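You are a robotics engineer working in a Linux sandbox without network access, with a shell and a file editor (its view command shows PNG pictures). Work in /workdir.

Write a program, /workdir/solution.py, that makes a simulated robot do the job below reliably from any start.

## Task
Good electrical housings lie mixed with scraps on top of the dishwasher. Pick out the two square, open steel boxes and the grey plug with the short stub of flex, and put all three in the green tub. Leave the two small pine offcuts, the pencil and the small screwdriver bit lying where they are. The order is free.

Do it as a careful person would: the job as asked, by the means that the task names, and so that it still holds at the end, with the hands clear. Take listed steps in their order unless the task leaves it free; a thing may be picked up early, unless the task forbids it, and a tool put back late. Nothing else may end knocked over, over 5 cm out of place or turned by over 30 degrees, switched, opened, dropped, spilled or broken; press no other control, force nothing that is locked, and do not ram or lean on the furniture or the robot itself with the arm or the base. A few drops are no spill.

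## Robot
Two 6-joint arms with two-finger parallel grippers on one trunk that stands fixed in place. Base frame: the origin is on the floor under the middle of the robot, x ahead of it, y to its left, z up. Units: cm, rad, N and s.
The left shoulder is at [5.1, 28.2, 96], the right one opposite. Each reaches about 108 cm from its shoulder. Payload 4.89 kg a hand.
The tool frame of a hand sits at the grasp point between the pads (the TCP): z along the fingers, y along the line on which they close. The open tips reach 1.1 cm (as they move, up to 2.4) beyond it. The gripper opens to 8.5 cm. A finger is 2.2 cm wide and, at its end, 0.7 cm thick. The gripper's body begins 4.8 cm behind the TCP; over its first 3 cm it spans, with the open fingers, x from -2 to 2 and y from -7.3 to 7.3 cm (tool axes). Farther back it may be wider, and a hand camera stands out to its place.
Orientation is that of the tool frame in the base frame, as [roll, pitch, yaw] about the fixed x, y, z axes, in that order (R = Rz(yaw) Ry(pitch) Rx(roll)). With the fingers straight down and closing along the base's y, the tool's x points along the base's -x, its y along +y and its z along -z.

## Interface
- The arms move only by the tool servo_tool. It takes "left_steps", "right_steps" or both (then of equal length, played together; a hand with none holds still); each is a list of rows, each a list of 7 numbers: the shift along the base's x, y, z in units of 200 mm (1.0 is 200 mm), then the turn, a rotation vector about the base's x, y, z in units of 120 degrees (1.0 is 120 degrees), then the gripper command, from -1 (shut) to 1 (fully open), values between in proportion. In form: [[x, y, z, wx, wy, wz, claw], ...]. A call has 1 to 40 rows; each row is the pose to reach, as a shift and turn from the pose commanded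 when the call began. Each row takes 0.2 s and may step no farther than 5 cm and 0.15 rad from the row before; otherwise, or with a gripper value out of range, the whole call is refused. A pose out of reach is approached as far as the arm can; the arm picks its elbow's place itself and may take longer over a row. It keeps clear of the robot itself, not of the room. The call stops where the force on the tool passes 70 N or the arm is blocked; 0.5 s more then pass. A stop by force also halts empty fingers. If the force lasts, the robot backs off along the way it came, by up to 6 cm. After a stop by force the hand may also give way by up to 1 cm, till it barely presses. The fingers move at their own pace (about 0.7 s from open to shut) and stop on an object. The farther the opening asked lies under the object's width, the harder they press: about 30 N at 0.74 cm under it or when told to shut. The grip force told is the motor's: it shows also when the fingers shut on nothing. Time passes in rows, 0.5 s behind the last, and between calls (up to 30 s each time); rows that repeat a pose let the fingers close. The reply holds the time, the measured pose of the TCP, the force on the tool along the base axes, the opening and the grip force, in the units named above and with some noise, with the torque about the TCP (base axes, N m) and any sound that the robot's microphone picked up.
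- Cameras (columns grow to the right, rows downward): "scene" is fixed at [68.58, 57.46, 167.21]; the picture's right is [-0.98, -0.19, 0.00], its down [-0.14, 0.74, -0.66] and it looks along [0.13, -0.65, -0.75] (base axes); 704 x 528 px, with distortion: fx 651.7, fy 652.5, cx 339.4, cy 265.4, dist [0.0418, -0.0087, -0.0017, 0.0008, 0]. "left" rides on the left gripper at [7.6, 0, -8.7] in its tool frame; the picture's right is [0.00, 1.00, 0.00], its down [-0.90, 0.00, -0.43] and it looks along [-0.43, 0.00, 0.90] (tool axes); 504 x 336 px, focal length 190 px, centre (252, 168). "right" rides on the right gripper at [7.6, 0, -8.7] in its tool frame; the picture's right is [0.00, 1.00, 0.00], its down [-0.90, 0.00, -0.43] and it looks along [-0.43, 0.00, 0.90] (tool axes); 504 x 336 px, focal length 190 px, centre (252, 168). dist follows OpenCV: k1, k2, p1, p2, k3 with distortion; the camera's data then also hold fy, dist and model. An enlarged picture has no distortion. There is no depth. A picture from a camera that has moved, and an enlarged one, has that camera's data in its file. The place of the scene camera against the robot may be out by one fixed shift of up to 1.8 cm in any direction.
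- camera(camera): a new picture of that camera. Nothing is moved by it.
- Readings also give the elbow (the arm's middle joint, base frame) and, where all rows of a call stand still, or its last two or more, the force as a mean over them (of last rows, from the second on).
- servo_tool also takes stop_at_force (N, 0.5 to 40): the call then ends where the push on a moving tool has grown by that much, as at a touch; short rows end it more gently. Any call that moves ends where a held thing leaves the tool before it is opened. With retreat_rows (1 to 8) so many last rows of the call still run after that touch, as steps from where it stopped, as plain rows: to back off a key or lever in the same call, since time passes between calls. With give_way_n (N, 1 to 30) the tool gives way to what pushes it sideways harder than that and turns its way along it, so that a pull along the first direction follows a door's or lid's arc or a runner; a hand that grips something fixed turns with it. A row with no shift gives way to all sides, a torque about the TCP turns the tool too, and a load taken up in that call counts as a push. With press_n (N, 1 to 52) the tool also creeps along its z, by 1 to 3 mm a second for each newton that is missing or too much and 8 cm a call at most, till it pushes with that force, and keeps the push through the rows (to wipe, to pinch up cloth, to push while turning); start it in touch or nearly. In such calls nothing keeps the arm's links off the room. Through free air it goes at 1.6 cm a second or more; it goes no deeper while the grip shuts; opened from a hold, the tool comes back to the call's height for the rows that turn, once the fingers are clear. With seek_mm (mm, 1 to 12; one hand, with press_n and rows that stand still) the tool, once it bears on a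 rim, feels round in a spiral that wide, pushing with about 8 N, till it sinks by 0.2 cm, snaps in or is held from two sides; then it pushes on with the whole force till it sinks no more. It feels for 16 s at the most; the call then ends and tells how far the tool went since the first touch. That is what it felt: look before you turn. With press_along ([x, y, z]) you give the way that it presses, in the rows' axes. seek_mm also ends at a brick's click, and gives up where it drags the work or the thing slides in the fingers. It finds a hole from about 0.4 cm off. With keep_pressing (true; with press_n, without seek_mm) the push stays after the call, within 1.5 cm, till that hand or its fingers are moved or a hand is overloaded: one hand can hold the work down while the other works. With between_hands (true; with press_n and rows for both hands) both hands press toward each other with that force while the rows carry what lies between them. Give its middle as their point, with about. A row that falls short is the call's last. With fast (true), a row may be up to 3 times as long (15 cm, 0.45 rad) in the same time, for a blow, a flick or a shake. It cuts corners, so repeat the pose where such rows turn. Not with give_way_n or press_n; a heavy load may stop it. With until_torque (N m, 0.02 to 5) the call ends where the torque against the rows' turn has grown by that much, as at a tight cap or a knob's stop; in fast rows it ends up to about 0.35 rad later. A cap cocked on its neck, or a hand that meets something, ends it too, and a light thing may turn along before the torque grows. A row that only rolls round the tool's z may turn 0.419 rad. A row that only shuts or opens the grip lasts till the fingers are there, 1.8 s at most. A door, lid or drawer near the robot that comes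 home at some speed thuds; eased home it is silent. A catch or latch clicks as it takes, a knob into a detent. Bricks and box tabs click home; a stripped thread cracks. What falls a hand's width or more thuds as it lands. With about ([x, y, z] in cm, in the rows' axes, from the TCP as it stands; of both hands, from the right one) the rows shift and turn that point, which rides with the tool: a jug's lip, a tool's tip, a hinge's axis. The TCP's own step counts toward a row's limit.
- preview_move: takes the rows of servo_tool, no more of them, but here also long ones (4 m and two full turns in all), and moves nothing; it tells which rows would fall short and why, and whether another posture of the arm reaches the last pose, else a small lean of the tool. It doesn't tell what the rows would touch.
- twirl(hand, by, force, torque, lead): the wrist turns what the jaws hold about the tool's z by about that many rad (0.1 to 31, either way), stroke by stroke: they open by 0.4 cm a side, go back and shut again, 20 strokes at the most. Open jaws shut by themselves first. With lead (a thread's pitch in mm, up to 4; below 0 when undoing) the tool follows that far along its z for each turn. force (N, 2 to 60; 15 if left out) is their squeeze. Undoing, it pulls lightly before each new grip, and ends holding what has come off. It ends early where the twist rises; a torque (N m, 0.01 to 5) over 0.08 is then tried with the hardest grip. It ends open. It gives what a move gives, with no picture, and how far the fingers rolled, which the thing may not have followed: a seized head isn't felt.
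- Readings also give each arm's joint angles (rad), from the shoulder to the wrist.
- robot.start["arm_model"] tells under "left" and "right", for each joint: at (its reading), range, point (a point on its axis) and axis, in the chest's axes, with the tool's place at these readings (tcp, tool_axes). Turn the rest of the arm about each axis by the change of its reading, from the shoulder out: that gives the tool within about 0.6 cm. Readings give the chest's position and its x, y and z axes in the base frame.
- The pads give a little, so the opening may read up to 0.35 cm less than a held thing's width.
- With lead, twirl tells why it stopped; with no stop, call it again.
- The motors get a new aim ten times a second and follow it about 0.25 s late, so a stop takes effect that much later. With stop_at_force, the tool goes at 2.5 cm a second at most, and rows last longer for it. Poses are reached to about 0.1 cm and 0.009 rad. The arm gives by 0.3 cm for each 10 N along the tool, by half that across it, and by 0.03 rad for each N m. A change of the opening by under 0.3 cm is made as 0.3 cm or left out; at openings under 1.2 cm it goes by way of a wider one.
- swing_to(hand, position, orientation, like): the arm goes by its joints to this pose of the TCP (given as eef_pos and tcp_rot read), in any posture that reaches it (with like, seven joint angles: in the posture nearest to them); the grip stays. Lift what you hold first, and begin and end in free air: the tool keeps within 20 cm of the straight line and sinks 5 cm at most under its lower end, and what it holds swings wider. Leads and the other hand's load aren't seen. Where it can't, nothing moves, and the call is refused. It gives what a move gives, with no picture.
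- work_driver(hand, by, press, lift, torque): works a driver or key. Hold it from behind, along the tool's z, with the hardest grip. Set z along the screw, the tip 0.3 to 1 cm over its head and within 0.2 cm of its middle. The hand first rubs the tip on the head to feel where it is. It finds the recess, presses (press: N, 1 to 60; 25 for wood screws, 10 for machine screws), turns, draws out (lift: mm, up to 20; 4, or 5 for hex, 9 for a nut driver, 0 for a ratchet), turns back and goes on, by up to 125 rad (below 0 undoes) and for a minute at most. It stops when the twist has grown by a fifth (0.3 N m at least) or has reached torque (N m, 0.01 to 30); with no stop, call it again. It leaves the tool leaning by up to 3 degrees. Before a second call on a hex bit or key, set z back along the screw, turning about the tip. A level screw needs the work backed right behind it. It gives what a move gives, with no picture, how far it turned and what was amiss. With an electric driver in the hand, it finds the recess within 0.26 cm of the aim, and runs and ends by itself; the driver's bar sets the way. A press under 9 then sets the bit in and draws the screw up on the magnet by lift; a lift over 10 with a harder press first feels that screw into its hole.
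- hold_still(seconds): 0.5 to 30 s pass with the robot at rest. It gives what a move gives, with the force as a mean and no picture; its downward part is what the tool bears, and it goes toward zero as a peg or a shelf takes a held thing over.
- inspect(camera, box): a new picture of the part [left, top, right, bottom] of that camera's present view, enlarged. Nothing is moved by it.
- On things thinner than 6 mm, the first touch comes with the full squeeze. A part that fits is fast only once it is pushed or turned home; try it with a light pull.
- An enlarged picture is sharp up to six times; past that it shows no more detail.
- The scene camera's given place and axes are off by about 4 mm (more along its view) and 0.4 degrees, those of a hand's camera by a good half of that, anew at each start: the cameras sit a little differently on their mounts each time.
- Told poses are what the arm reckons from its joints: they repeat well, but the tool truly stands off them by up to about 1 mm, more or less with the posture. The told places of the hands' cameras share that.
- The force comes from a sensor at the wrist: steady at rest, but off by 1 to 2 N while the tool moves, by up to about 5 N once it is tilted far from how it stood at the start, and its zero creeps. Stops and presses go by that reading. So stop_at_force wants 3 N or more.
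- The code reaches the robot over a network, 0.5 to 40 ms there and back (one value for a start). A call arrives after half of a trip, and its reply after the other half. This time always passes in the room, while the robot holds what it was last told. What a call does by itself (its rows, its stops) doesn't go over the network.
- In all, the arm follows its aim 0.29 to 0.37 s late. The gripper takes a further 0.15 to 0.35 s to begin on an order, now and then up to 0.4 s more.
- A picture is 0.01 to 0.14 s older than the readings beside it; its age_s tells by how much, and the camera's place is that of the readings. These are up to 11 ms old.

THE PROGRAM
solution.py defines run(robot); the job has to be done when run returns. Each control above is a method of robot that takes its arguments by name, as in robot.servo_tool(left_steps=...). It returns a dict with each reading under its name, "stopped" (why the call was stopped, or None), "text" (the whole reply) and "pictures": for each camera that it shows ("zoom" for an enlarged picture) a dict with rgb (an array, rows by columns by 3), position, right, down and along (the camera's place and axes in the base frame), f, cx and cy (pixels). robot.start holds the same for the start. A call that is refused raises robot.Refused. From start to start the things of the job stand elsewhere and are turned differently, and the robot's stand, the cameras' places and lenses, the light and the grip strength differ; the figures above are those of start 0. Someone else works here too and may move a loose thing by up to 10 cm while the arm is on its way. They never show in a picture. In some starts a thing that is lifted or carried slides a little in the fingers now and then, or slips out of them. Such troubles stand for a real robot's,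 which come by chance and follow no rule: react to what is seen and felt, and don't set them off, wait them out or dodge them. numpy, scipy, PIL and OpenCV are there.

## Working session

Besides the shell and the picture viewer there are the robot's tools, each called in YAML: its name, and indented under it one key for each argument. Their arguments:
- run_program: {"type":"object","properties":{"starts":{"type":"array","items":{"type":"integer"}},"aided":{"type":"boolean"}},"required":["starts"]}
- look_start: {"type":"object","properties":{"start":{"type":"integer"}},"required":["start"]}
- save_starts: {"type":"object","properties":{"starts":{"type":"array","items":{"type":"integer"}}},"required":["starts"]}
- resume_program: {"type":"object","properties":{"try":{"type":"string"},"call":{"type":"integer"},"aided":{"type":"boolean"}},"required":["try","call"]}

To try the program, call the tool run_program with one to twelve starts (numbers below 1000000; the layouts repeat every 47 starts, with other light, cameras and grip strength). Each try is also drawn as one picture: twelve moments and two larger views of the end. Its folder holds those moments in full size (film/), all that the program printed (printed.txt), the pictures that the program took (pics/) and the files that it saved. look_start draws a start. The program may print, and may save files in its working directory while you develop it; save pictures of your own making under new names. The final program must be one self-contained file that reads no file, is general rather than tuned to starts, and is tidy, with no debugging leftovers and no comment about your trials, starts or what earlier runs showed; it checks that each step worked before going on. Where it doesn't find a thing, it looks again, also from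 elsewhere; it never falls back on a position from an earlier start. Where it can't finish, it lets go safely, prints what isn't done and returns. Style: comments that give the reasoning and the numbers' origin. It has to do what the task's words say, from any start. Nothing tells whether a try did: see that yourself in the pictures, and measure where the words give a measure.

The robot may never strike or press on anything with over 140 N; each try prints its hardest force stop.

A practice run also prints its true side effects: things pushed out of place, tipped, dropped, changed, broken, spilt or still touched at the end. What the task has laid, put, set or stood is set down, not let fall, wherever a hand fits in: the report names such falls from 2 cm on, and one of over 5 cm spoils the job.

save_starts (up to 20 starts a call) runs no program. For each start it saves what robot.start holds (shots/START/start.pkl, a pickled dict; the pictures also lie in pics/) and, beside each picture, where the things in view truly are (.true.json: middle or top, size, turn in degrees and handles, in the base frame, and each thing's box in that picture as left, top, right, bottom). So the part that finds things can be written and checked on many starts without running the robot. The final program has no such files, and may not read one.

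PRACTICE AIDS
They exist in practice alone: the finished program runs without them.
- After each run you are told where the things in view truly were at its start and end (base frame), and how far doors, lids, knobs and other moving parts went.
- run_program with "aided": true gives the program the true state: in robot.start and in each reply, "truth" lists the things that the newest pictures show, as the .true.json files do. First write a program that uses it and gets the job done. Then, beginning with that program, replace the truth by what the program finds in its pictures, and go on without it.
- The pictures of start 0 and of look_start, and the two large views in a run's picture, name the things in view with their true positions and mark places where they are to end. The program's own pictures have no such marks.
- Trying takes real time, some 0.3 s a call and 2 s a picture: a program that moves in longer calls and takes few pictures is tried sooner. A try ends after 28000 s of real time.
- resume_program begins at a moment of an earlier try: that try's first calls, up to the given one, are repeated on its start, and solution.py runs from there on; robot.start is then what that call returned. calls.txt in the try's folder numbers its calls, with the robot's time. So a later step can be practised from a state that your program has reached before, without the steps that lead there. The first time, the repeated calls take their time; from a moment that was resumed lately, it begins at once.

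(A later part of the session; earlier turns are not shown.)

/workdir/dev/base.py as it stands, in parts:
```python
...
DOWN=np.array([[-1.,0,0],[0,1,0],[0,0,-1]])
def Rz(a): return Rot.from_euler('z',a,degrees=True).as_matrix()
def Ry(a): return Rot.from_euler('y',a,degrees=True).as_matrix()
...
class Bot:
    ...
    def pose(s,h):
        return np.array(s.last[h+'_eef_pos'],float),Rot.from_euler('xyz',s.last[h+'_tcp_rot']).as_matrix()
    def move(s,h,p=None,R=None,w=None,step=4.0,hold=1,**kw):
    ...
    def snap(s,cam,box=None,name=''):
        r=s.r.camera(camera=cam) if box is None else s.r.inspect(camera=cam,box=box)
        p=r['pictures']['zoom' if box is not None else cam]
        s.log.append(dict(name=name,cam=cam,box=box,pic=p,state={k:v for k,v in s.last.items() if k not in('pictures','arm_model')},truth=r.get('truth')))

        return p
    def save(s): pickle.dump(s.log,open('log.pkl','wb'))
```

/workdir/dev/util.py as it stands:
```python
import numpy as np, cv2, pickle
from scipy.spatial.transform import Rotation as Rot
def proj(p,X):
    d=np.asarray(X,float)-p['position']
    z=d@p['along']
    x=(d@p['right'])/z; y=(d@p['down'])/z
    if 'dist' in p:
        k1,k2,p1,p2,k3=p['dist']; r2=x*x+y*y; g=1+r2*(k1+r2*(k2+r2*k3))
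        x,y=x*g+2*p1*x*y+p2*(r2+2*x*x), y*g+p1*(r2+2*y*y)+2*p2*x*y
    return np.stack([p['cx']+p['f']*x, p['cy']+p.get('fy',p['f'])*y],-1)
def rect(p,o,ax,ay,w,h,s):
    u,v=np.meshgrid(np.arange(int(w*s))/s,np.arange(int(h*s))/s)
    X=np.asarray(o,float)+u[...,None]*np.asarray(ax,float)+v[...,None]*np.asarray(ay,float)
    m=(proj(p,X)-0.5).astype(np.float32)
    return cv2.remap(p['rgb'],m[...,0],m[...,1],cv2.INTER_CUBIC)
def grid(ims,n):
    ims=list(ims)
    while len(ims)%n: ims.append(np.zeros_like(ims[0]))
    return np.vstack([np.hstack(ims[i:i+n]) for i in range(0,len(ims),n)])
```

```bash
cd /workdir; cat dev/base.py > solution.py; cat >> solution.py <<'EOF'
def run(robot):
    b=Bot(robot)
    T=robot.start['truth']
    h='left'
    tub=[t for t in T if 'tub' in t['name']][0]
    for k in range(4):
        box=max([t for t in T if 'box' in t['name']],key=lambda t:t['centre'][1])
        yaw=(box['yaw']+90)%180-90
        R=Rz(yaw)@DOWN
        c=np.array(box['centre']); g=c-R[:,1]*3.5; g[2]=84.7+1.0
        b.move(h,[g[0],g[1],100],R,w=3)
        b.move(h,g,R,step=2)
        b.move(h,w=0,hold=6)
        b.move(h,[g[0],g[1],104],R,step=2)
        b.snap(h,name='held'); T=b.log[-1]['truth']
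        print([(t['centre'],t['yaw'],t['tilt']) for t in T if 'box' in t['name'] and t['centre'][1]>0])
        if b.last['left_width']>0.15: break
    ty=(tub['yaw']+90+90)%180-90
    R=Ry(-10)@Rz(ty)@DOWN
    t=np.array(tub['centre'])
    b.move(h,[t[0],t[1],104],R,step=2)
    b.snap(h,name='overtub')
    b.move(h,[t[0],t[1],float(94.5)],R,step=2,stop_at_force=6)
    b.snap(h,name='intub');print([(t['centre'],t['yaw'],t['tilt']) for t in b.log[-1]['truth'] if 'box' in t['name'] and t['centre'][1]>0])
    b.move(h,w=2,hold=4); print([l for l in b.last['text'].split('\n') if 'sound' in l or 'thud' in l],list(b.last))
    b.move(h,[t[0],t[1],106],R)
    b.snap(h,name='after')
    b.snap(h,[168,60,336,220],name='after')
    print([(t['centre'],t['yaw'],t['tilt'],t['foot_top_z']) for t in b.log[-1]['truth'] if 'box' in t['name'] and t['centre'][1]>0])
    b.move(h,[60,20,115],DOWN)
    b.save()
EOF
```

```text
(no output)
```

run_program:
  starts: [3]
  aided: true

```text
start 3: the program ran to its end; ended at 24 s after 14 calls; force stops 0; side effects: none; picture: runs/006_start3/film.png
truly, at the start (base frame, cm): single steel back box middle [74.9, 24.1, 82.9], turned -125.0 degrees; green tub middle [91.9, 15.2, 88.4], turned -82.0 degrees; single steel back box middle [91.1, -20.0, 82.9], turned -167.0 degrees; plug with a flex stub middle [73.5, -17.8, 82.4], turned 5.0 degrees
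truly, at the end (base frame, cm): single steel back box middle [92.7, 19.0, 83.3], turned -163.0 degrees; green tub middle [91.9, 15.2, 88.4], turned -82.0 degrees; single steel back box middle [91.1, -20.0, 82.9], turned -167.0 degrees; plug with a flex stub middle [73.5, -17.8, 82.4], turned 5.0 degrees; pine offcut middle [71.0, 3.1, 81.9], turned 60.0 degrees; built-in dishwasher program dial middle [56.5, 8.1, 72.7], turned to 0.0 degrees (shut 0.0, open 240.0)
truly, parts that move: built-in dishwasher program dial turns from 0 (shut) to 240 (open) degrees: 0 at the start, 0 to 0 on the way, 0 at the end
move left [ 77.8  22.1 100. ] -> [77.86 22.13 99.95] ang 0.3 F [-0.5, 0.0, -0.1] w 2.96 None
move left [77.8 22.1 85.7] -> [77.68 22.08 85.7 ] ang 0.6 F [-0.4, 0.1, 0.2] w 2.96 None
move left [77.7 22.1 85.7] -> [77.68 22.07 85.71] ang 0.1 F [-0.2, 0.1, 0.0] w 0.3 None
move left [ 77.8  22.1 104. ] -> [ 77.78  22.08 104.01] ang 0.1 F [0.3, -0.1, -1.7] w 0.3 None
[([75.0, 24.1, 101.2], -125.0, 0)]
move left [ 91.9  15.2 104. ] -> [ 91.9   15.23 104.02] ang 0.2 F [-0.1, -0.8, -1.1] w 0.3 None
move left [91.9 15.2 94.5] -> [91.93 15.16 94.47] ang 0.2 F [-0.1, -0.3, -1.1] w 0.3 None
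[([92.0, 18.6, 91.6], -172.0, 10)]
move left [91.9 15.2 94.5] -> [91.93 15.16 94.47] ang 0.0 F [0.0, -0.4, 0.4] w 2.0 None
[] ['stopped', 'text', 't', 'left_eef_pos', 'left_tcp_rot', 'left_wrist_force', 'left_mean force', 'left_moment', 'left_width', 'left_finger_force', 'left_joint angles', 'left_elbow', 'right_eef_pos', 'right_tcp_rot', 'right_wrist_force', 'right_mean force', 'right_moment', 'right_width', 'right_finger_force', 'right_joint angles', 'right_elbow', "left joints allow a turn about the tool's z of", 'chest position', 'chest axes', 'truth', 'pictures']
move left [ 91.9  15.2 106. ] -> [ 91.9   15.21 106.06] ang 0.2 F [0.1, -0.2, 0.0] w 2.0 None
[([92.7, 19.0, 83.3], -163.0, 0, [81.6, 85.1])]
move left [ 60.  20. 115.] -> [ 59.96  20.02 114.98] ang 0.4 F [0.4, -0.2, 0.1] w 2.0 None
```

```bash
cd /workdir; cat runs/006_start3/printed.txt | cut -c1-200 | head -20;  python3 -c "
import sys;sys.path.insert(0,'dev')
from util import *
L=pickle.load(open('runs/006_start3/log.pkl','rb'))
cv2.imwrite('dev/v.png',grid([l['pic']['rgb'][:,:,::-1] for l in L[-6:]],3))
"
```

```text
move left [ 77.8  22.1 100. ] -> [77.86 22.13 99.95] ang 0.3 F [-0.5, 0.0, -0.1] w 2.96 None
move left [77.8 22.1 85.7] -> [77.68 22.08 85.7 ] ang 0.6 F [-0.4, 0.1, 0.2] w 2.96 None
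move left [77.7 22.1 85.7] -> [77.68 22.07 85.71] ang 0.1 F [-0.2, 0.1, 0.0] w 0.3 None
move left [ 77.8  22.1 104. ] -> [ 77.78  22.08 104.01] ang 0.1 F [0.3, -0.1, -1.7] w 0.3 None
[([75.0, 24.1, 101.2], -125.0, 0)]
move left [ 91.9  15.2 104. ] -> [ 91.9   15.23 104.02] ang 0.2 F [-0.1, -0.8, -1.1] w 0.3 None
move left [91.9 15.2 94.5] -> [91.93 15.16 94.47] ang 0.2 F [-0.1, -0.3, -1.1] w 0.3 None
[([92.0, 18.6, 91.6], -172.0, 10)]
move left [91.9 15.2 94.5] -> [91.93 15.16 94.47] ang 0.0 F [0.0, -0.4, 0.4] w 2.0 None
[] ['stopped', 'text', 't', 'left_eef_pos', 'left_tcp_rot', 'left_wrist_force', 'left_mean force', 'left_moment', 'left_width', 'left_finger_force', 'left_joint angles', 'left_elbow', 'right_eef_pos',
move left [ 91.9  15.2 106. ] -> [ 91.9   15.21 106.06] ang 0.2 F [0.1, -0.2, 0.0] w 2.0 None
[([92.7, 19.0, 83.3], -163.0, 0, [81.6, 85.1])]
move left [ 60.  20. 115.] -> [ 59.96  20.02 114.98] ang 0.4 F [0.4, -0.2, 0.1] w 2.0 None
```

View /workdir/dev/v.png

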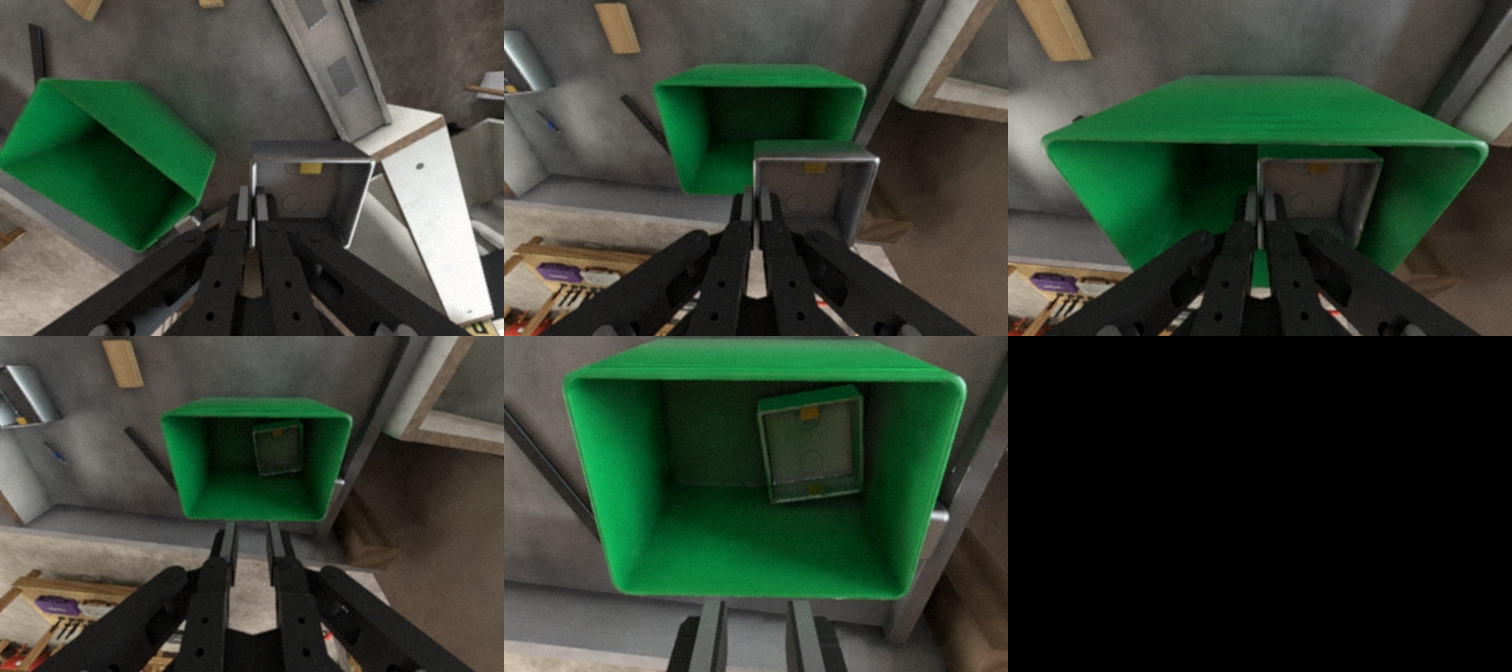

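```bash
cd /workdir; cat dev/base.py > solution.py; cat >> solution.py <<'EOF'
BASE={'left':np.array([6.,42]),'right':np.array([6.,-42])}
def lean(h,p,a,yaw=0):
    d=np.array(p[:2])-BASE[h]; d/=np.linalg.norm(d)
    return Rot.from_rotvec(np.radians(a)*np.array([d[1],-d[0],0])).as_matrix()@Rz(yaw)@DOWN
def crop(b,h,c,r):
    p,R=b.pose(h)
    cam=p+R@[7.6,0,-8.7]; d=R.T@(np.array(c)-cam)
    z=d@[-.43,0,.903]; u=252+190*d[1]/z; v=168+190*(d@[-.903,0,-.43])/z
    s=min(168,190*r/z)
    u=np.clip(u,1.5*s,504-1.5*s); v=np.clip(v,s,336-s)
    return [int(u-1.5*s),int(v-s),int(u+1.5*s),int(v+s)]
def run(robot):
    b=Bot(robot)
    T=robot.start['truth']
    rng=np.random.default_rng(int(abs(T[0]['centre'][0]*100)))
    for h,s in (('right',-1),('left',1)):
        for k,y in enumerate((20*s,1*s)):
            p=[79 if k==0 else 75,y,113]
            b.move(h,p,Ry(-12)@DOWN)
            b.snap(h,[84,0,420,224] if k else ([126,0,462,224] if s<0 else [42,0,378,224]),name='survey')
        for t in T:
            if ('box' in t['name'] or 'plug' in t['name']) and t['centre'][1]*s>0 or ('tub' in t['name'] and s>0):
                c=np.array(t['centre']); d=np.linalg.norm(c[:2]-BASE[h])
                a=np.clip((d-84)*2,0,35)
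                R=lean(h,c,a,rng.uniform(-70,70) if 'tub' not in t['name'] else 0)
                top=c.copy(); top[2]=t['foot_top_z'][1]
                p=top-R[:,2]*(12 if s<0 or 'tub' in t['name'] else 17)
                b.move(h,p,R,w=3 if 'plug' not in t['name'] else 7)
                b.snap(h,crop(b,h,top,12),name=t['name'])
                b.move(h,[75,p[1],110],Ry(-12)@DOWN,w=8.5)
        b.move(h,[48,25*s,118],DOWN)
    b.save()
EOF
sed -i "s/^        print('move'.*$//" solution.py
```

```text
(no output)
```

run_program:
  starts: [0,1,2,3,4,5,6,7,8,9,10,11]
  aided: true

```text
start 0: the program ran to its end; ended at 36 s after 25 calls; force stops 0; side effects: none; picture: runs/007_start0/film.png
truly, at the start (base frame, cm): single steel back box middle [85.0, 13.4, 82.9], turned 98.0 degrees; green tub middle [102.1, 16.9, 88.4], turned -7.0 degrees; single steel back box middle [93.4, -11.8, 82.9], turned 93.0 degrees; plug with a flex stub middle [81.3, -15.1, 82.4], turned 146.0 degrees
truly, at the end (base frame, cm): single steel back box middle [85.0, 13.4, 82.9], turned 98.0 degrees; green tub middle [102.1, 16.9, 88.4], turned -7.0 degrees; single steel back box middle [93.4, -11.8, 82.9], turned 93.0 degrees; plug with a flex stub middle [81.3, -15.1, 82.4], turned 146.0 degrees
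truly, parts that move: built-in dishwasher program dial turns from 0 (shut) to 240 (open) degrees: 0 at the start, 0 to 0 on the way, 0 at the end

start 1: the program ran to its end; ended at 36 s after 25 calls; force stops 0; side effects: none; picture: runs/007_start1/film.png
truly, at the start (base frame, cm): single steel back box middle [76.1, 11.7, 82.9], turned 22.0 degrees; green tub middle [93.1, 10.0, 88.4], turned 91.0 degrees; single steel back box middle [86.1, -19.7, 82.9], turned 101.0 degrees; plug with a flex stub middle [76.2, -21.5, 82.4], turned 10.0 degrees
truly, at the end (base frame, cm): single steel back box middle [76.1, 11.7, 82.9], turned 22.0 degrees; green tub middle [93.1, 10.0, 88.4], turned 91.0 degrees; single steel back box middle [86.1, -19.7, 82.9], turned 101.0 degrees; plug with a flex stub middle [76.2, -21.5, 82.4], turned 10.0 degrees
truly, parts that move: built-in dishwasher program dial turns from 0 (shut) to 240 (open) degrees: 0 at the start, 0 to 0 on the way, 0 at the end

start 2: the program ran to its end; ended at 37 s after 25 calls; force stops 0; side effects: none; picture: runs/007_start2/film.png
truly, at the start (base frame, cm): single steel back box middle [78.2, 21.2, 82.9], turned 21.0 degrees; green tub middle [99.7, 15.9, 88.4], turned 29.0 degrees; single steel back box middle [99.2, -13.2, 82.9], turned -13.0 degrees; plug with a flex stub middle [71.4, -12.3, 82.4], turned -147.0 degrees
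truly, at the end (base frame, cm): single steel back box middle [78.2, 21.2, 82.9], turned 21.0 degrees; green tub middle [99.7, 15.9, 88.4], turned 29.0 degrees; single steel back box middle [99.2, -13.2, 82.9], turned -13.0 degrees; plug with a flex stub middle [71.4, -12.3, 82.4], turned -147.0 degrees
truly, parts that move: built-in dishwasher program dial turns from 0 (shut) to 240 (open) degrees: 0 at the start, 0 to 0 on the way, 0 at the end

start 3: the program ran to its end; ended at 34 s after 25 calls; force stops 0; side effects: none; picture: runs/007_start3/film.png
truly, at the start (base frame, cm): single steel back box middle [74.9, 24.1, 82.9], turned -125.0 degrees; green tub middle [91.9, 15.2, 88.4], turned -82.0 degrees; single steel back box middle [91.1, -20.0, 82.9], turned -167.0 degrees; plug with a flex stub middle [73.5, -17.8, 82.4], turned 5.0 degrees
truly, at the end (base frame, cm): single steel back box middle [74.9, 24.1, 82.9], turned -125.0 degrees; green tub middle [91.9, 15.2, 88.4], turned -82.0 degrees; single steel back box middle [91.1, -20.0, 82.9], turned -167.0 degrees; plug with a flex stub middle [73.5, -17.8, 82.4], turned 5.0 degrees
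truly, parts that move: top peninsula drawer slides from 0 (shut) to 400 (open) mm: 0 at the start, 0 to 0 on the way, 0 at the end; built-in dishwasher program dial turns from 0 (shut) to 240 (open) degrees: 0 at the start, 0 to 0 on the way, 0 at the end

start 4: the program ran to its end; ended at 36 s after 25 calls; force stops 0; side effects: none; picture: runs/007_start4/film.png
truly, at the start (base frame, cm): single steel back box middle [85.9, 15.6, 82.9], turned 160.0 degrees; green tub middle [104.1, 16.8, 88.4], turned 174.0 degrees; single steel back box middle [94.2, -13.3, 82.9], turned -177.0 degrees; plug with a flex stub middle [79.1, -17.1, 82.4], turned -21.0 degrees
truly, at the end (base frame, cm): single steel back box middle [85.9, 15.6, 82.9], turned 160.0 degrees; green tub middle [104.1, 16.8, 88.4], turned 174.0 degrees; single steel back box middle [94.2, -13.3, 82.9], turned -177.0 degrees; plug with a flex stub middle [79.1, -17.1, 82.4], turned -21.0 degrees
truly, parts that move: built-in dishwasher program dial turns from 0 (shut) to 240 (open) degrees: 0 at the start, 0 to 0 on the way, 0 at the end

start 5: the program ran to its end; ended at 35 s after 25 calls; force stops 0; side effects: none; picture: runs/007_start5/film.png
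truly, at the start (base frame, cm): single steel back box middle [72.4, 16.2, 82.9], turned -9.0 degrees; green tub middle [88.6, 13.3, 88.4], turned 146.0 degrees; single steel back box middle [92.1, -23.5, 82.9], turned -75.0 degrees; plug with a flex stub middle [72.8, -24.5, 82.4], turned 85.0 degrees
truly, at the end (base frame, cm): single steel back box middle [72.4, 16.2, 82.9], turned -9.0 degrees; green tub middle [88.6, 13.3, 88.4], turned 146.0 degrees; single steel back box middle [92.1, -23.5, 82.9], turned -75.0 degrees; plug with a flex stub middle [72.8, -24.5, 82.4], turned 85.0 degrees
truly, parts that move: built-in dishwasher program dial turns from 0 (shut) to 240 (open) degrees: 0 at the start, 0 to 0 on the way, 0 at the end

start 6: the program ran to its end; ended at 35 s after 25 calls; force stops 0; side effects: none; picture: runs/007_start6/film.png
truly, at the start (base frame, cm): single steel back box middle [80.3, 24.9, 82.9], turned -146.0 degrees; green tub middle [101.4, 19.7, 88.4], turned 26.0 degrees; single steel back box middle [91.1, -15.7, 82.9], turned -131.0 degrees; plug with a flex stub middle [74.3, -12.1, 82.4], turned 43.0 degrees
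truly, at the end (base frame, cm): single steel back box middle [80.3, 24.9, 82.9], turned -146.0 degrees; green tub middle [101.4, 19.7, 88.4], turned 26.0 degrees; single steel back box middle [91.1, -15.7, 82.9], turned -131.0 degrees; plug with a flex stub middle [74.3, -12.1, 82.4], turned 43.0 degrees
truly, parts that move: built-in dishwasher program dial turns from 0 (shut) to 240 (open) degrees: 0 at the start, 0 to 0 on the way, 0 at the end

start 7: the program ran to its end; ended at 38 s after 25 calls; force stops 0; side effects: none; picture: runs/007_start7/film.png
truly, at the start (base frame, cm): single steel back box middle [76.2, 20.2, 82.9], turned -94.0 degrees; green tub middle [98.4, 12.8, 88.4], turned 16.0 degrees; single steel back box middle [84.0, -15.6, 82.9], turned -5.0 degrees; plug with a flex stub middle [71.6, -24.2, 82.4], turned 17.0 degrees
truly, at the end (base frame, cm): single steel back box middle [76.2, 20.2, 82.9], turned -94.0 degrees; green tub middle [98.4, 12.8, 88.4], turned 16.0 degrees; single steel back box middle [84.0, -15.6, 82.9], turned -5.0 degrees; plug with a flex stub middle [71.6, -24.2, 82.4], turned 17.0 degrees
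truly, parts that move: built-in dishwasher program dial turns from 0 (shut) to 240 (open) degrees: 0 at the start, 0 to 0 on the way, 0 at the end; top peninsula drawer slides from 0 (shut) to 400 (open) mm: 0 at the start, 0 to 0 on the way, 0 at the end

start 8: the program ran to its end; ended at 36 s after 25 calls; force stops 0; side effects: none; picture: runs/007_start8/film.png
truly, at the start (base frame, cm): single steel back box middle [81.0, 6.7, 82.9], turned 5.0 degrees; green tub middle [95.0, 16.3, 88.4], turned 0.0 degrees; single steel back box middle [89.5, -9.6, 82.9], turned 177.0 degrees; plug with a flex stub middle [80.5, -26.6, 82.4], turned 97.0 degrees; pine offcut middle [71.0, 6.3, 81.9], turned 60.0 degrees
truly, at the end (base frame, cm): single steel back box middle [81.0, 6.7, 82.9], turned 5.0 degrees; green tub middle [95.0, 16.3, 88.4], turned 0.0 degrees; single steel back box middle [89.5, -9.6, 82.9], turned 177.0 degrees; plug with a flex stub middle [80.5, -26.6, 82.4], turned 97.0 degrees
truly, parts that move: built-in dishwasher program dial turns from 0 (shut) to 240 (open) degrees: 0 at the start, 0 to 0 on the way, 0 at the end; top peninsula drawer slides from 0 (shut) to 400 (open) mm: 0 at the start, 0 to 0 on the way, 0 at the end

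start 9: the program ran to its end; ended at 36 s after 25 calls; force stops 0; side effects: none; picture: runs/007_start9/film.png
truly, at the start (base frame, cm): single steel back box middle [72.0, 13.3, 82.9], turned -41.0 degrees; green tub middle [87.2, 11.7, 88.4], turned -98.0 degrees; single steel back box middle [88.7, -26.1, 82.9], turned 77.0 degrees; plug with a flex stub middle [74.9, -15.1, 82.4], turned -157.0 degrees
truly, at the end (base frame, cm): single steel back box middle [72.0, 13.3, 82.9], turned -41.0 degrees; green tub middle [87.2, 11.7, 88.4], turned -98.0 degrees; single steel back box middle [88.7, -26.1, 82.9], turned 77.0 degrees; plug with a flex stub middle [74.9, -15.1, 82.4], turned -157.0 degrees
truly, parts that move: built-in dishwasher program dial turns from 0 (shut) to 240 (open) degrees: 0 at the start, 0 to 0 on the way, 0 at the end

start 10: the program ran to its end; ended at 36 s after 25 calls; force stops 0; side effects: none; picture: runs/007_start10/film.png
truly, at the start (base frame, cm): single steel back box middle [76.4, 20.5, 82.9], turned -94.0 degrees; green tub middle [90.5, 12.9, 88.4], turned 94.0 degrees; single steel back box middle [95.9, -22.1, 82.9], turned 112.0 degrees; plug with a flex stub middle [76.9, -14.1, 82.4], turned 113.0 degrees
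truly, at the end (base frame, cm): single steel back box middle [76.4, 20.5, 82.9], turned -94.0 degrees; green tub middle [90.5, 12.9, 88.4], turned 94.0 degrees; single steel back box middle [95.9, -22.1, 82.9], turned 112.0 degrees; plug with a flex stub middle [76.9, -14.1, 82.4], turned 113.0 degrees
truly, parts that move: built-in dishwasher program dial turns from 0 (shut) to 240 (open) degrees: 0 at the start, 0 to 0 on the way, 0 at the end

start 11: the program ran to its end; ended at 37 s after 25 calls; force stops 0; side effects: none; picture: runs/007_start11/film.png
truly, at the start (base frame, cm): single steel back box middle [94.2, 14.5, 82.9], turned 108.0 degrees; green tub middle [92.9, -0.5, 88.4], turned -3.0 degrees; single steel back box middle [94.5, -26.7, 82.9], turned 104.0 degrees; plug with a flex stub middle [76.2, -25.2, 82.4], turned -14.0 degrees
truly, at the end (base frame, cm): single steel back box middle [94.2, 14.5, 82.9], turned 108.0 degrees; green tub middle [92.9, -0.5, 88.4], turned -3.0 degrees; single steel back box middle [94.5, -26.7, 82.9], turned 104.0 degrees; plug with a flex stub middle [76.2, -25.2, 82.4], turned -14.0 degrees
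truly, parts that move: built-in dishwasher program dial turns from 0 (shut) to 240 (open) degrees: 0 at the start, 0 to 0 on the way, 0 at the end
```

```bash
cd /workdir; python3 -c "
import sys;sys.path.insert(0,'dev')
from util import *
ims=[]
for s in (2,5,6,11):
    L=pickle.load(open(f'runs/007_start{s}/log.pkl','rb'))
    ims+=[rect(l['pic'],[58,-40,81.2],[0,1,0],[1,0,0],85,70,5)[:,:,::-1] for l in L if l['name']=='survey']
cv2.imwrite('dev/v.png',grid(ims,4))
"
```

```text
(no output)
```

View /workdir/dev/v.png

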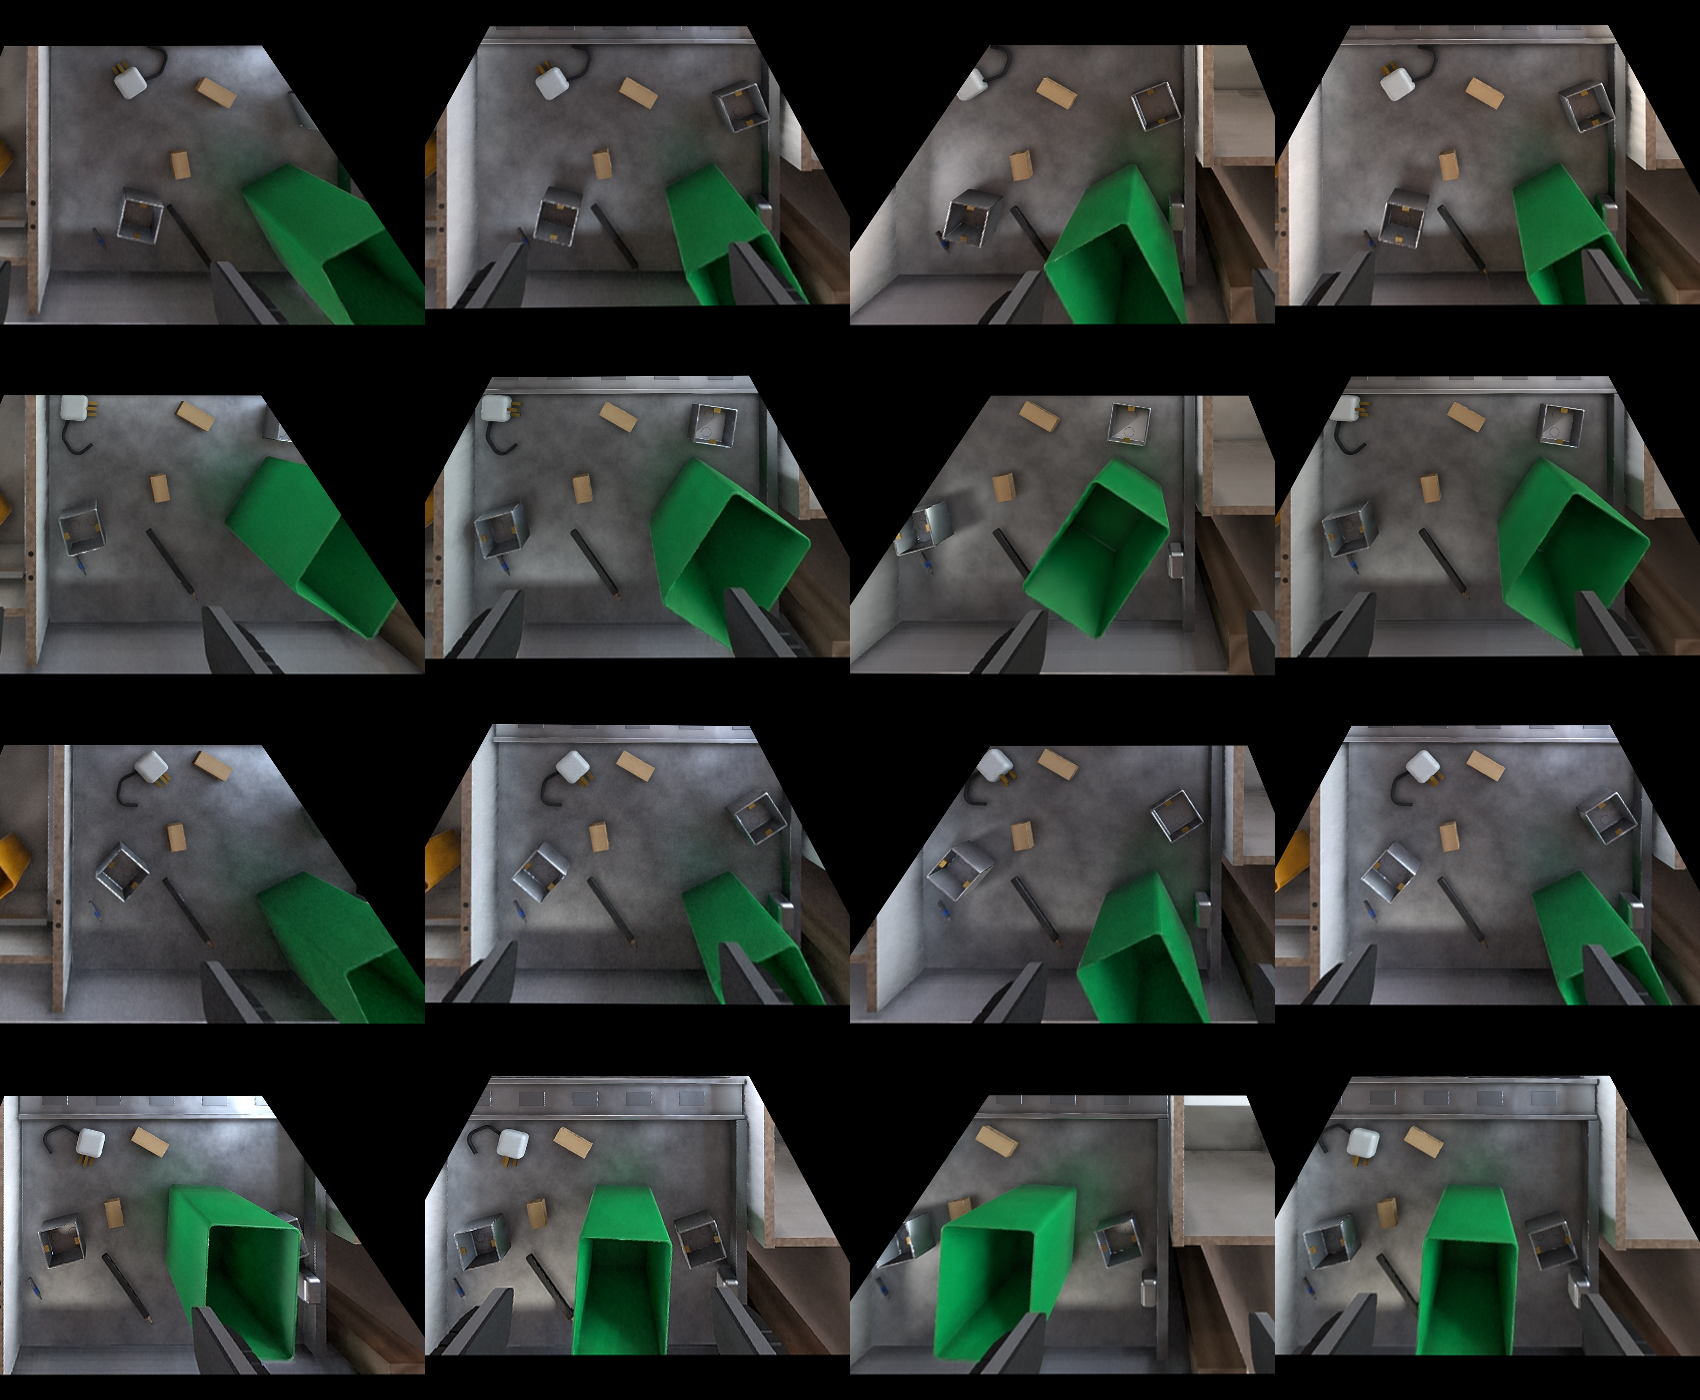

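```bash
cd /workdir; cat > dev/m1.py <<'EOF'
import sys;sys.path.insert(0,'dev')
from util import *
for s in range(12):
    L=pickle.load(open(f'runs/007_start{s}/log.pkl','rb'))
    d={}
    for l in L:
        for t in l['truth']:
            if 'size' in t and ('offcut' in t['name'] or 'pencil' in t['name'] or 'bit' in t['name']): d[t['name'][:4]+str(t['size'][0])]=(t['centre'][:2],t['yaw'])
            elif 'dial' in t['name']: d['dial']=t['centre']
    print(s,sorted(d.items()))
L=pickle.load(open(f'runs/007_start11/log.pkl','rb'))
S=pickle.load(open('shots/11/start.pkl','rb'))
ps=[L[0]['pic'],[l for l in L if l['name']=='survey'][2]['pic'],S['pictures']['scene']]
ims=[]
for z in (83.,87.):
  for p in ps:
    sc=7
    im=rect(p,[50,-42,z],[0,1,0],[1,0,0],82,75,sc)[:,:,::-1].copy()
    for x in range(50,125,5):
        for y in range(-40,41,5):
            cv2.circle(im,((y+42)*sc,(x-50)*sc),2 if x%10==0 and y%10==0 else 1,(0,0,255),-1)
    for x in range(60,125,10): cv2.putText(im,str(x),(280,(x-50)*sc),0,.4,(0,255,255))
    for y in range(-40,41,10): cv2.putText(im,str(y),((y+42)*sc,12),0,.4,(0,255,255))
    ims.append(im)
cv2.imwrite('dev/v.png',grid(ims,3))
EOF
python3 dev/m1.py
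```

```text
0 [('carp16.9', ([105.5, -0.9], 35.0)), ('dial', [61.5, 8.1, 72.7]), ('larg5.0', ([105.3, -19.3], 30.0)), ('pine5.0', ([90.0, -3.7], 10.0)), ('pine7.0', ([76.0, 3.3], 60.0))]
1 [('carp16.9', ([100.5, -6.6], 35.0)), ('dial', [56.5, 3.1, 72.7]), ('larg5.0', ([100.3, -25.0], 30.0)), ('pine5.0', ([85.0, -9.4], 10.0)), ('pine7.0', ([71.0, -2.4], 60.0))]
2 [('carp16.9', ([105.5, -2.2], 35.0)), ('dial', [56.5, 3.1, 72.7]), ('larg5.0', ([105.4, -20.6], 30.0)), ('pine5.0', ([90.1, -5.0], 10.0)), ('pine7.0', ([76.1, 2.0], 60.0))]
3 [('carp16.9', ([100.5, -1.1], 35.0)), ('dial', [56.5, 8.1, 72.7]), ('larg5.0', ([100.3, -19.5], 30.0)), ('pine5.0', ([85.0, -3.9], 10.0)), ('pine7.0', ([71.0, 3.1], 60.0))]
4 [('carp16.9', ([103.0, -2.2], 35.0)), ('dial', [56.5, 3.1, 72.7]), ('larg5.0', ([102.9, -20.6], 30.0)), ('pine5.0', ([87.6, -5.0], 10.0)), ('pine7.0', ([73.6, 2.0], 60.0))]
5 [('carp16.9', ([100.5, -5.9], 35.0)), ('dial', [56.5, 3.1, 72.7]), ('larg5.0', ([100.3, -24.3], 30.0)), ('pine5.0', ([85.0, -8.6], 10.0)), ('pine7.0', ([71.0, -1.6], 60.0))]
6 [('carp16.9', ([100.5, -2.2], 35.0)), ('dial', [56.5, 8.1, 72.7]), ('larg5.0', ([100.3, -20.6], 30.0)), ('pine5.0', ([85.0, -5.0], 10.0)), ('pine7.0', ([71.0, 2.0], 60.0))]
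7 [('carp16.9', ([100.5, -5.1], 35.0)), ('dial', [56.5, 3.1, 72.7]), ('larg5.0', ([100.3, -23.5], 30.0)), ('pine5.0', ([85.0, -7.9], 10.0)), ('pine7.0', ([71.0, -0.9], 60.0))]
8 [('carp16.9', ([100.5, 2.1], 35.0)), ('dial', [56.5, 3.1, 72.7]), ('eigh11.4', ([81.4, -66.2], 160.0)), ('larg5.0', ([100.3, -16.3], 30.0)), ('pine5.0', ([85.0, -0.7], 10.0)), ('pine7.0', ([71.0, 6.3], 60.0))]
9 [('carp16.9', ([100.5, -5.2], 35.0)), ('dial', [56.5, -1.9, 72.7]), ('larg5.0', ([100.3, -23.6], 30.0)), ('pine5.0', ([85.0, -8.0], 10.0)), ('pine7.0', ([71.0, -1.0], 60.0))]
10 [('carp16.9', ([105.9, -2.2], 35.0)), ('dial', [56.5, 3.1, 72.7]), ('larg5.0', ([105.8, -20.6], 30.0)), ('pine5.0', ([90.5, -5.0], 10.0)), ('pine7.0', ([76.5, 2.0], 60.0))]
11 [('carp16.9', ([105.5, -14.1], 35.0)), ('dial', [61.5, -1.9, 72.7]), ('larg5.0', ([105.3, -32.5], 30.0)), ('pine5.0', ([90.0, -16.9], 10.0)), ('pine7.0', ([76.0, -9.9], 60.0))]
```

View /workdir/dev/v.png

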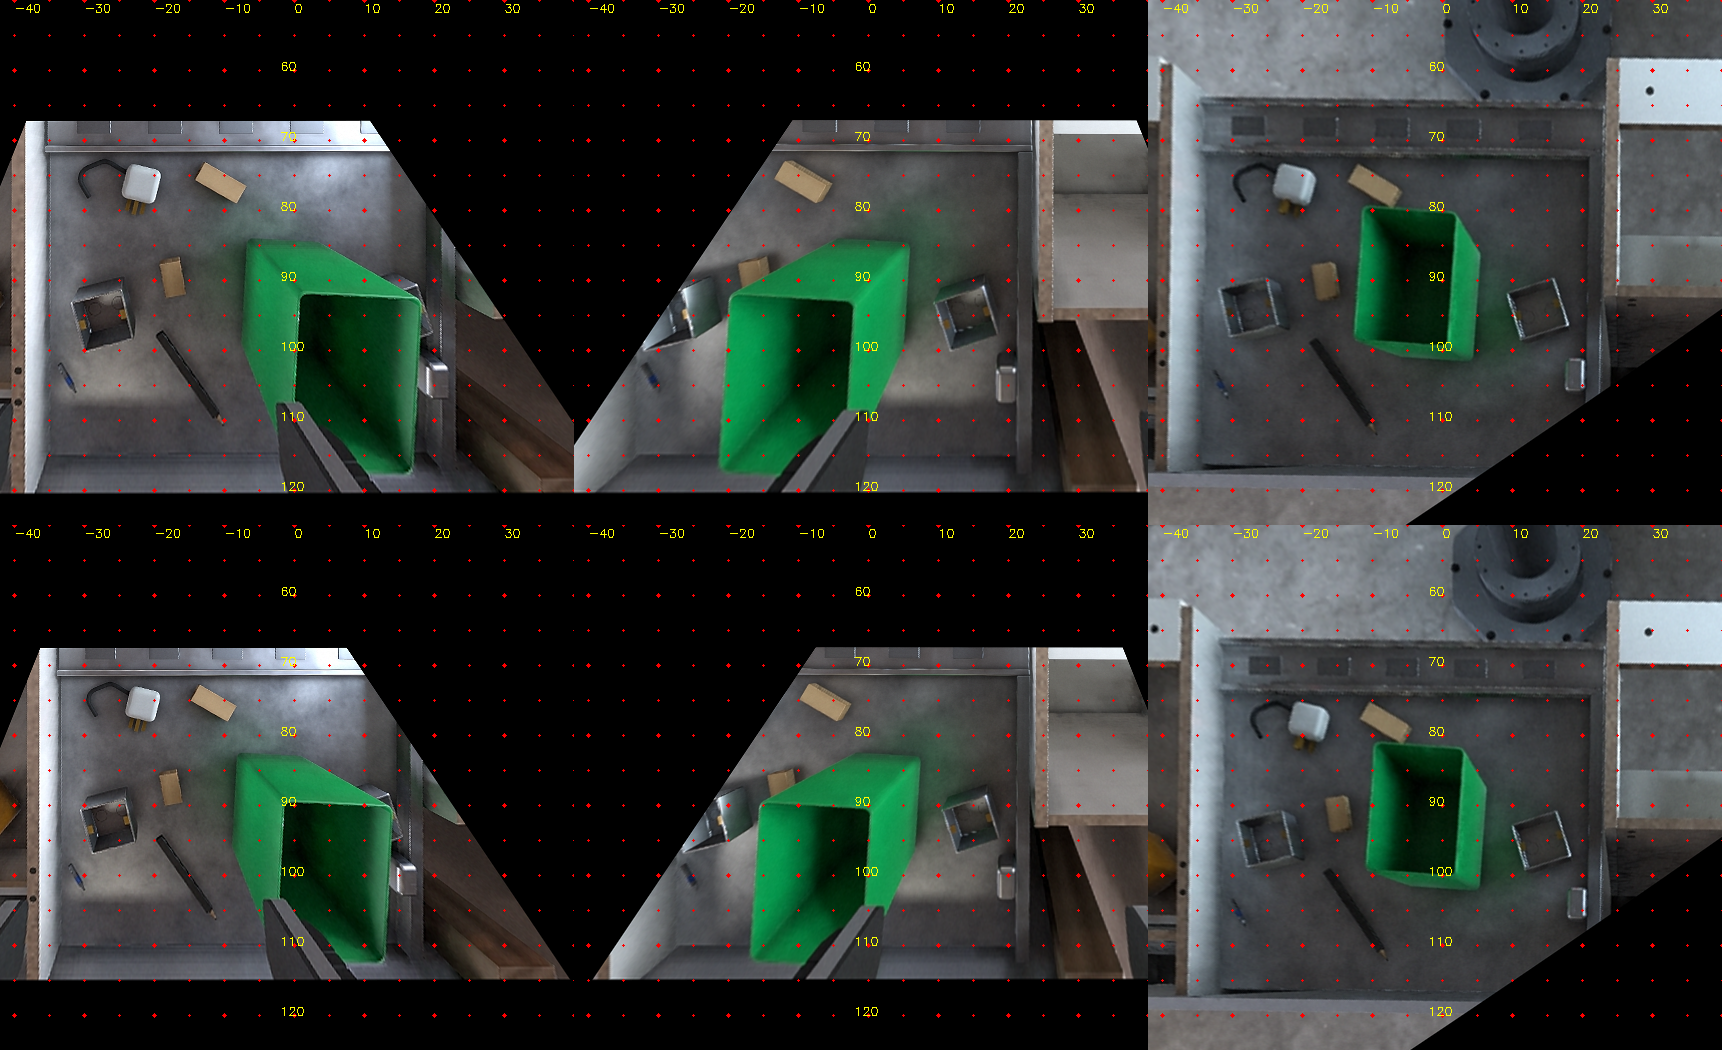

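```bash
cd /workdir; python3 - <<'EOF'
s=open('solution.py').read()
s=s[:s.index('def run(robot)')]
open('dev/base2.py','w').write(s)
s+='''
def run(robot):
    b=Bot(robot)
    T=robot.start['truth']
    for h,s in (('right',-1),('left',1)):
        for p,a in (([72,17*s,116],4),([88,14*s,113],22)):
            b.move(h,p,Ry(-a)@DOWN)
            b.snap(h,[114,0,450,224] if s<0 else [54,0,390,224],name='survey')
        if s<0 and EXTRA:
            t=[t for t in T if 'plug' in t['name']][0]; c=np.array(t['centre'])
            for yaw in (0,100,-100):
              for a,dist in ((-25,14),(25,14)):
                R=Rz(yaw)@Ry(-a)@DOWN
                al=R@[-.43,0,.903]
                p=c-al*(dist+16)-R@[7.6,0,-8.7]
                b.move(h,p,R)
                b.snap(h,crop(b,h,c,7),name='plugshape')
            b.move(h,[72,-17,116],DOWN)
        if s>0 and EXTRA:
            b.move(h,[70,0,116],Ry(-40)@DOWN); b.snap(h,name='wall')
            b.move(h,[70,30,116],Ry(-40)@DOWN); b.snap(h,name='wall')
            b.move(h,[72,17,116],DOWN)
        b.move(h,[48,25*s,118],DOWN)
    b.save()
EXTRA=True
'''
open('solution.py','w').write(s)
EOF
```

```text
(no output)
```

run_program:
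  starts: [47]
  aided: true

```text
start 47: the program ran to its end; ended at 40 s after 28 calls; force stops 0; side effects: none; picture: runs/008_start47/film.png
truly, at the start (base frame, cm): single steel back box middle [85.0, 13.4, 82.9], turned 98.0 degrees; green tub middle [102.1, 16.9, 88.4], turned -7.0 degrees; single steel back box middle [93.4, -11.8, 82.9], turned 93.0 degrees; plug with a flex stub middle [81.3, -15.1, 82.4], turned 146.0 degrees
truly, at the end (base frame, cm): single steel back box middle [85.0, 13.4, 82.9], turned 98.0 degrees; green tub middle [102.1, 16.9, 88.4], turned -7.0 degrees; single steel back box middle [93.4, -11.8, 82.9], turned 93.0 degrees; plug with a flex stub middle [81.3, -15.1, 82.4], turned 146.0 degrees
truly, parts that move: built-in dishwasher program dial turns from 0 (shut) to 240 (open) degrees: 0 at the start, 0 to 0 on the way, 0 at the end; top peninsula drawer slides from 0 (shut) to 400 (open) mm: 0 at the start, 0 to 0 on the way, 0 at the end
```

```bash
cd /workdir; cat > dev/m2.py <<'EOF'
import sys;sys.path.insert(0,'dev')
from util import *
L=pickle.load(open(f'runs/008_start47/log.pkl','rb'))
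T=[t for l in L for t in l['truth']]
t=[t for t in T if 'plug' in t['name']][0]; print(t,[t for t in T if 'dial' in t['name']][0])
c=np.array(t['centre']); a=np.radians(t['yaw']); ex=np.array([np.cos(a),np.sin(a),0]); ey=np.array([-np.sin(a),np.cos(a),0])
ims=[]
P=[l['pic'] for l in L if l['name']=='plugshape']
sc=28
for z in (83.6,81.7):
  for p in P:
    o=c-5*ex+7*ey; o[2]=z
    im=rect(p,o,ex,-ey,10,14,sc)[:,:,::-1].copy()
    for x in range(11):
        for y in range(15):
            cv2.circle(im,(x*sc,y*sc),1,(0,0,255) if x==5 or y==7 else (0,255,255),-1)
    ims.append(im)
W=[l['pic']['rgb'][:,:,::-1] for l in L if l['name']=='wall']+[P[1]['rgb'][:,:,::-1]]
W=np.hstack(W); G=grid(ims,6)
W=np.pad(W,((0,0),(0,G.shape[1]-W.shape[1]),(0,0)))
cv2.imwrite('dev/v.png',np.vstack([W,G]))
EOF
python3 dev/m2.py
```

```text
{'name': 'plug with a flex stub', 'centre': [81.3, -15.1, 82.4], 'size': [6.9, 12.1, 2.5], 'yaw': 146.0, 'tilt': 0, 'foot_top_z': [81.1, 83.6]} {'name': 'built-in dishwasher program dial', 'centre': [61.5, 8.1, 72.7], 'handles': [[61.2, 8.1, 72.7]], 'moves': 'turns', 'axis': [1.0, 0.0, 0.0], 'pivot': [62.6, 8.1, 72.7], 'now': 0.0, 'shut_open': [0.0, 240.0]}
```

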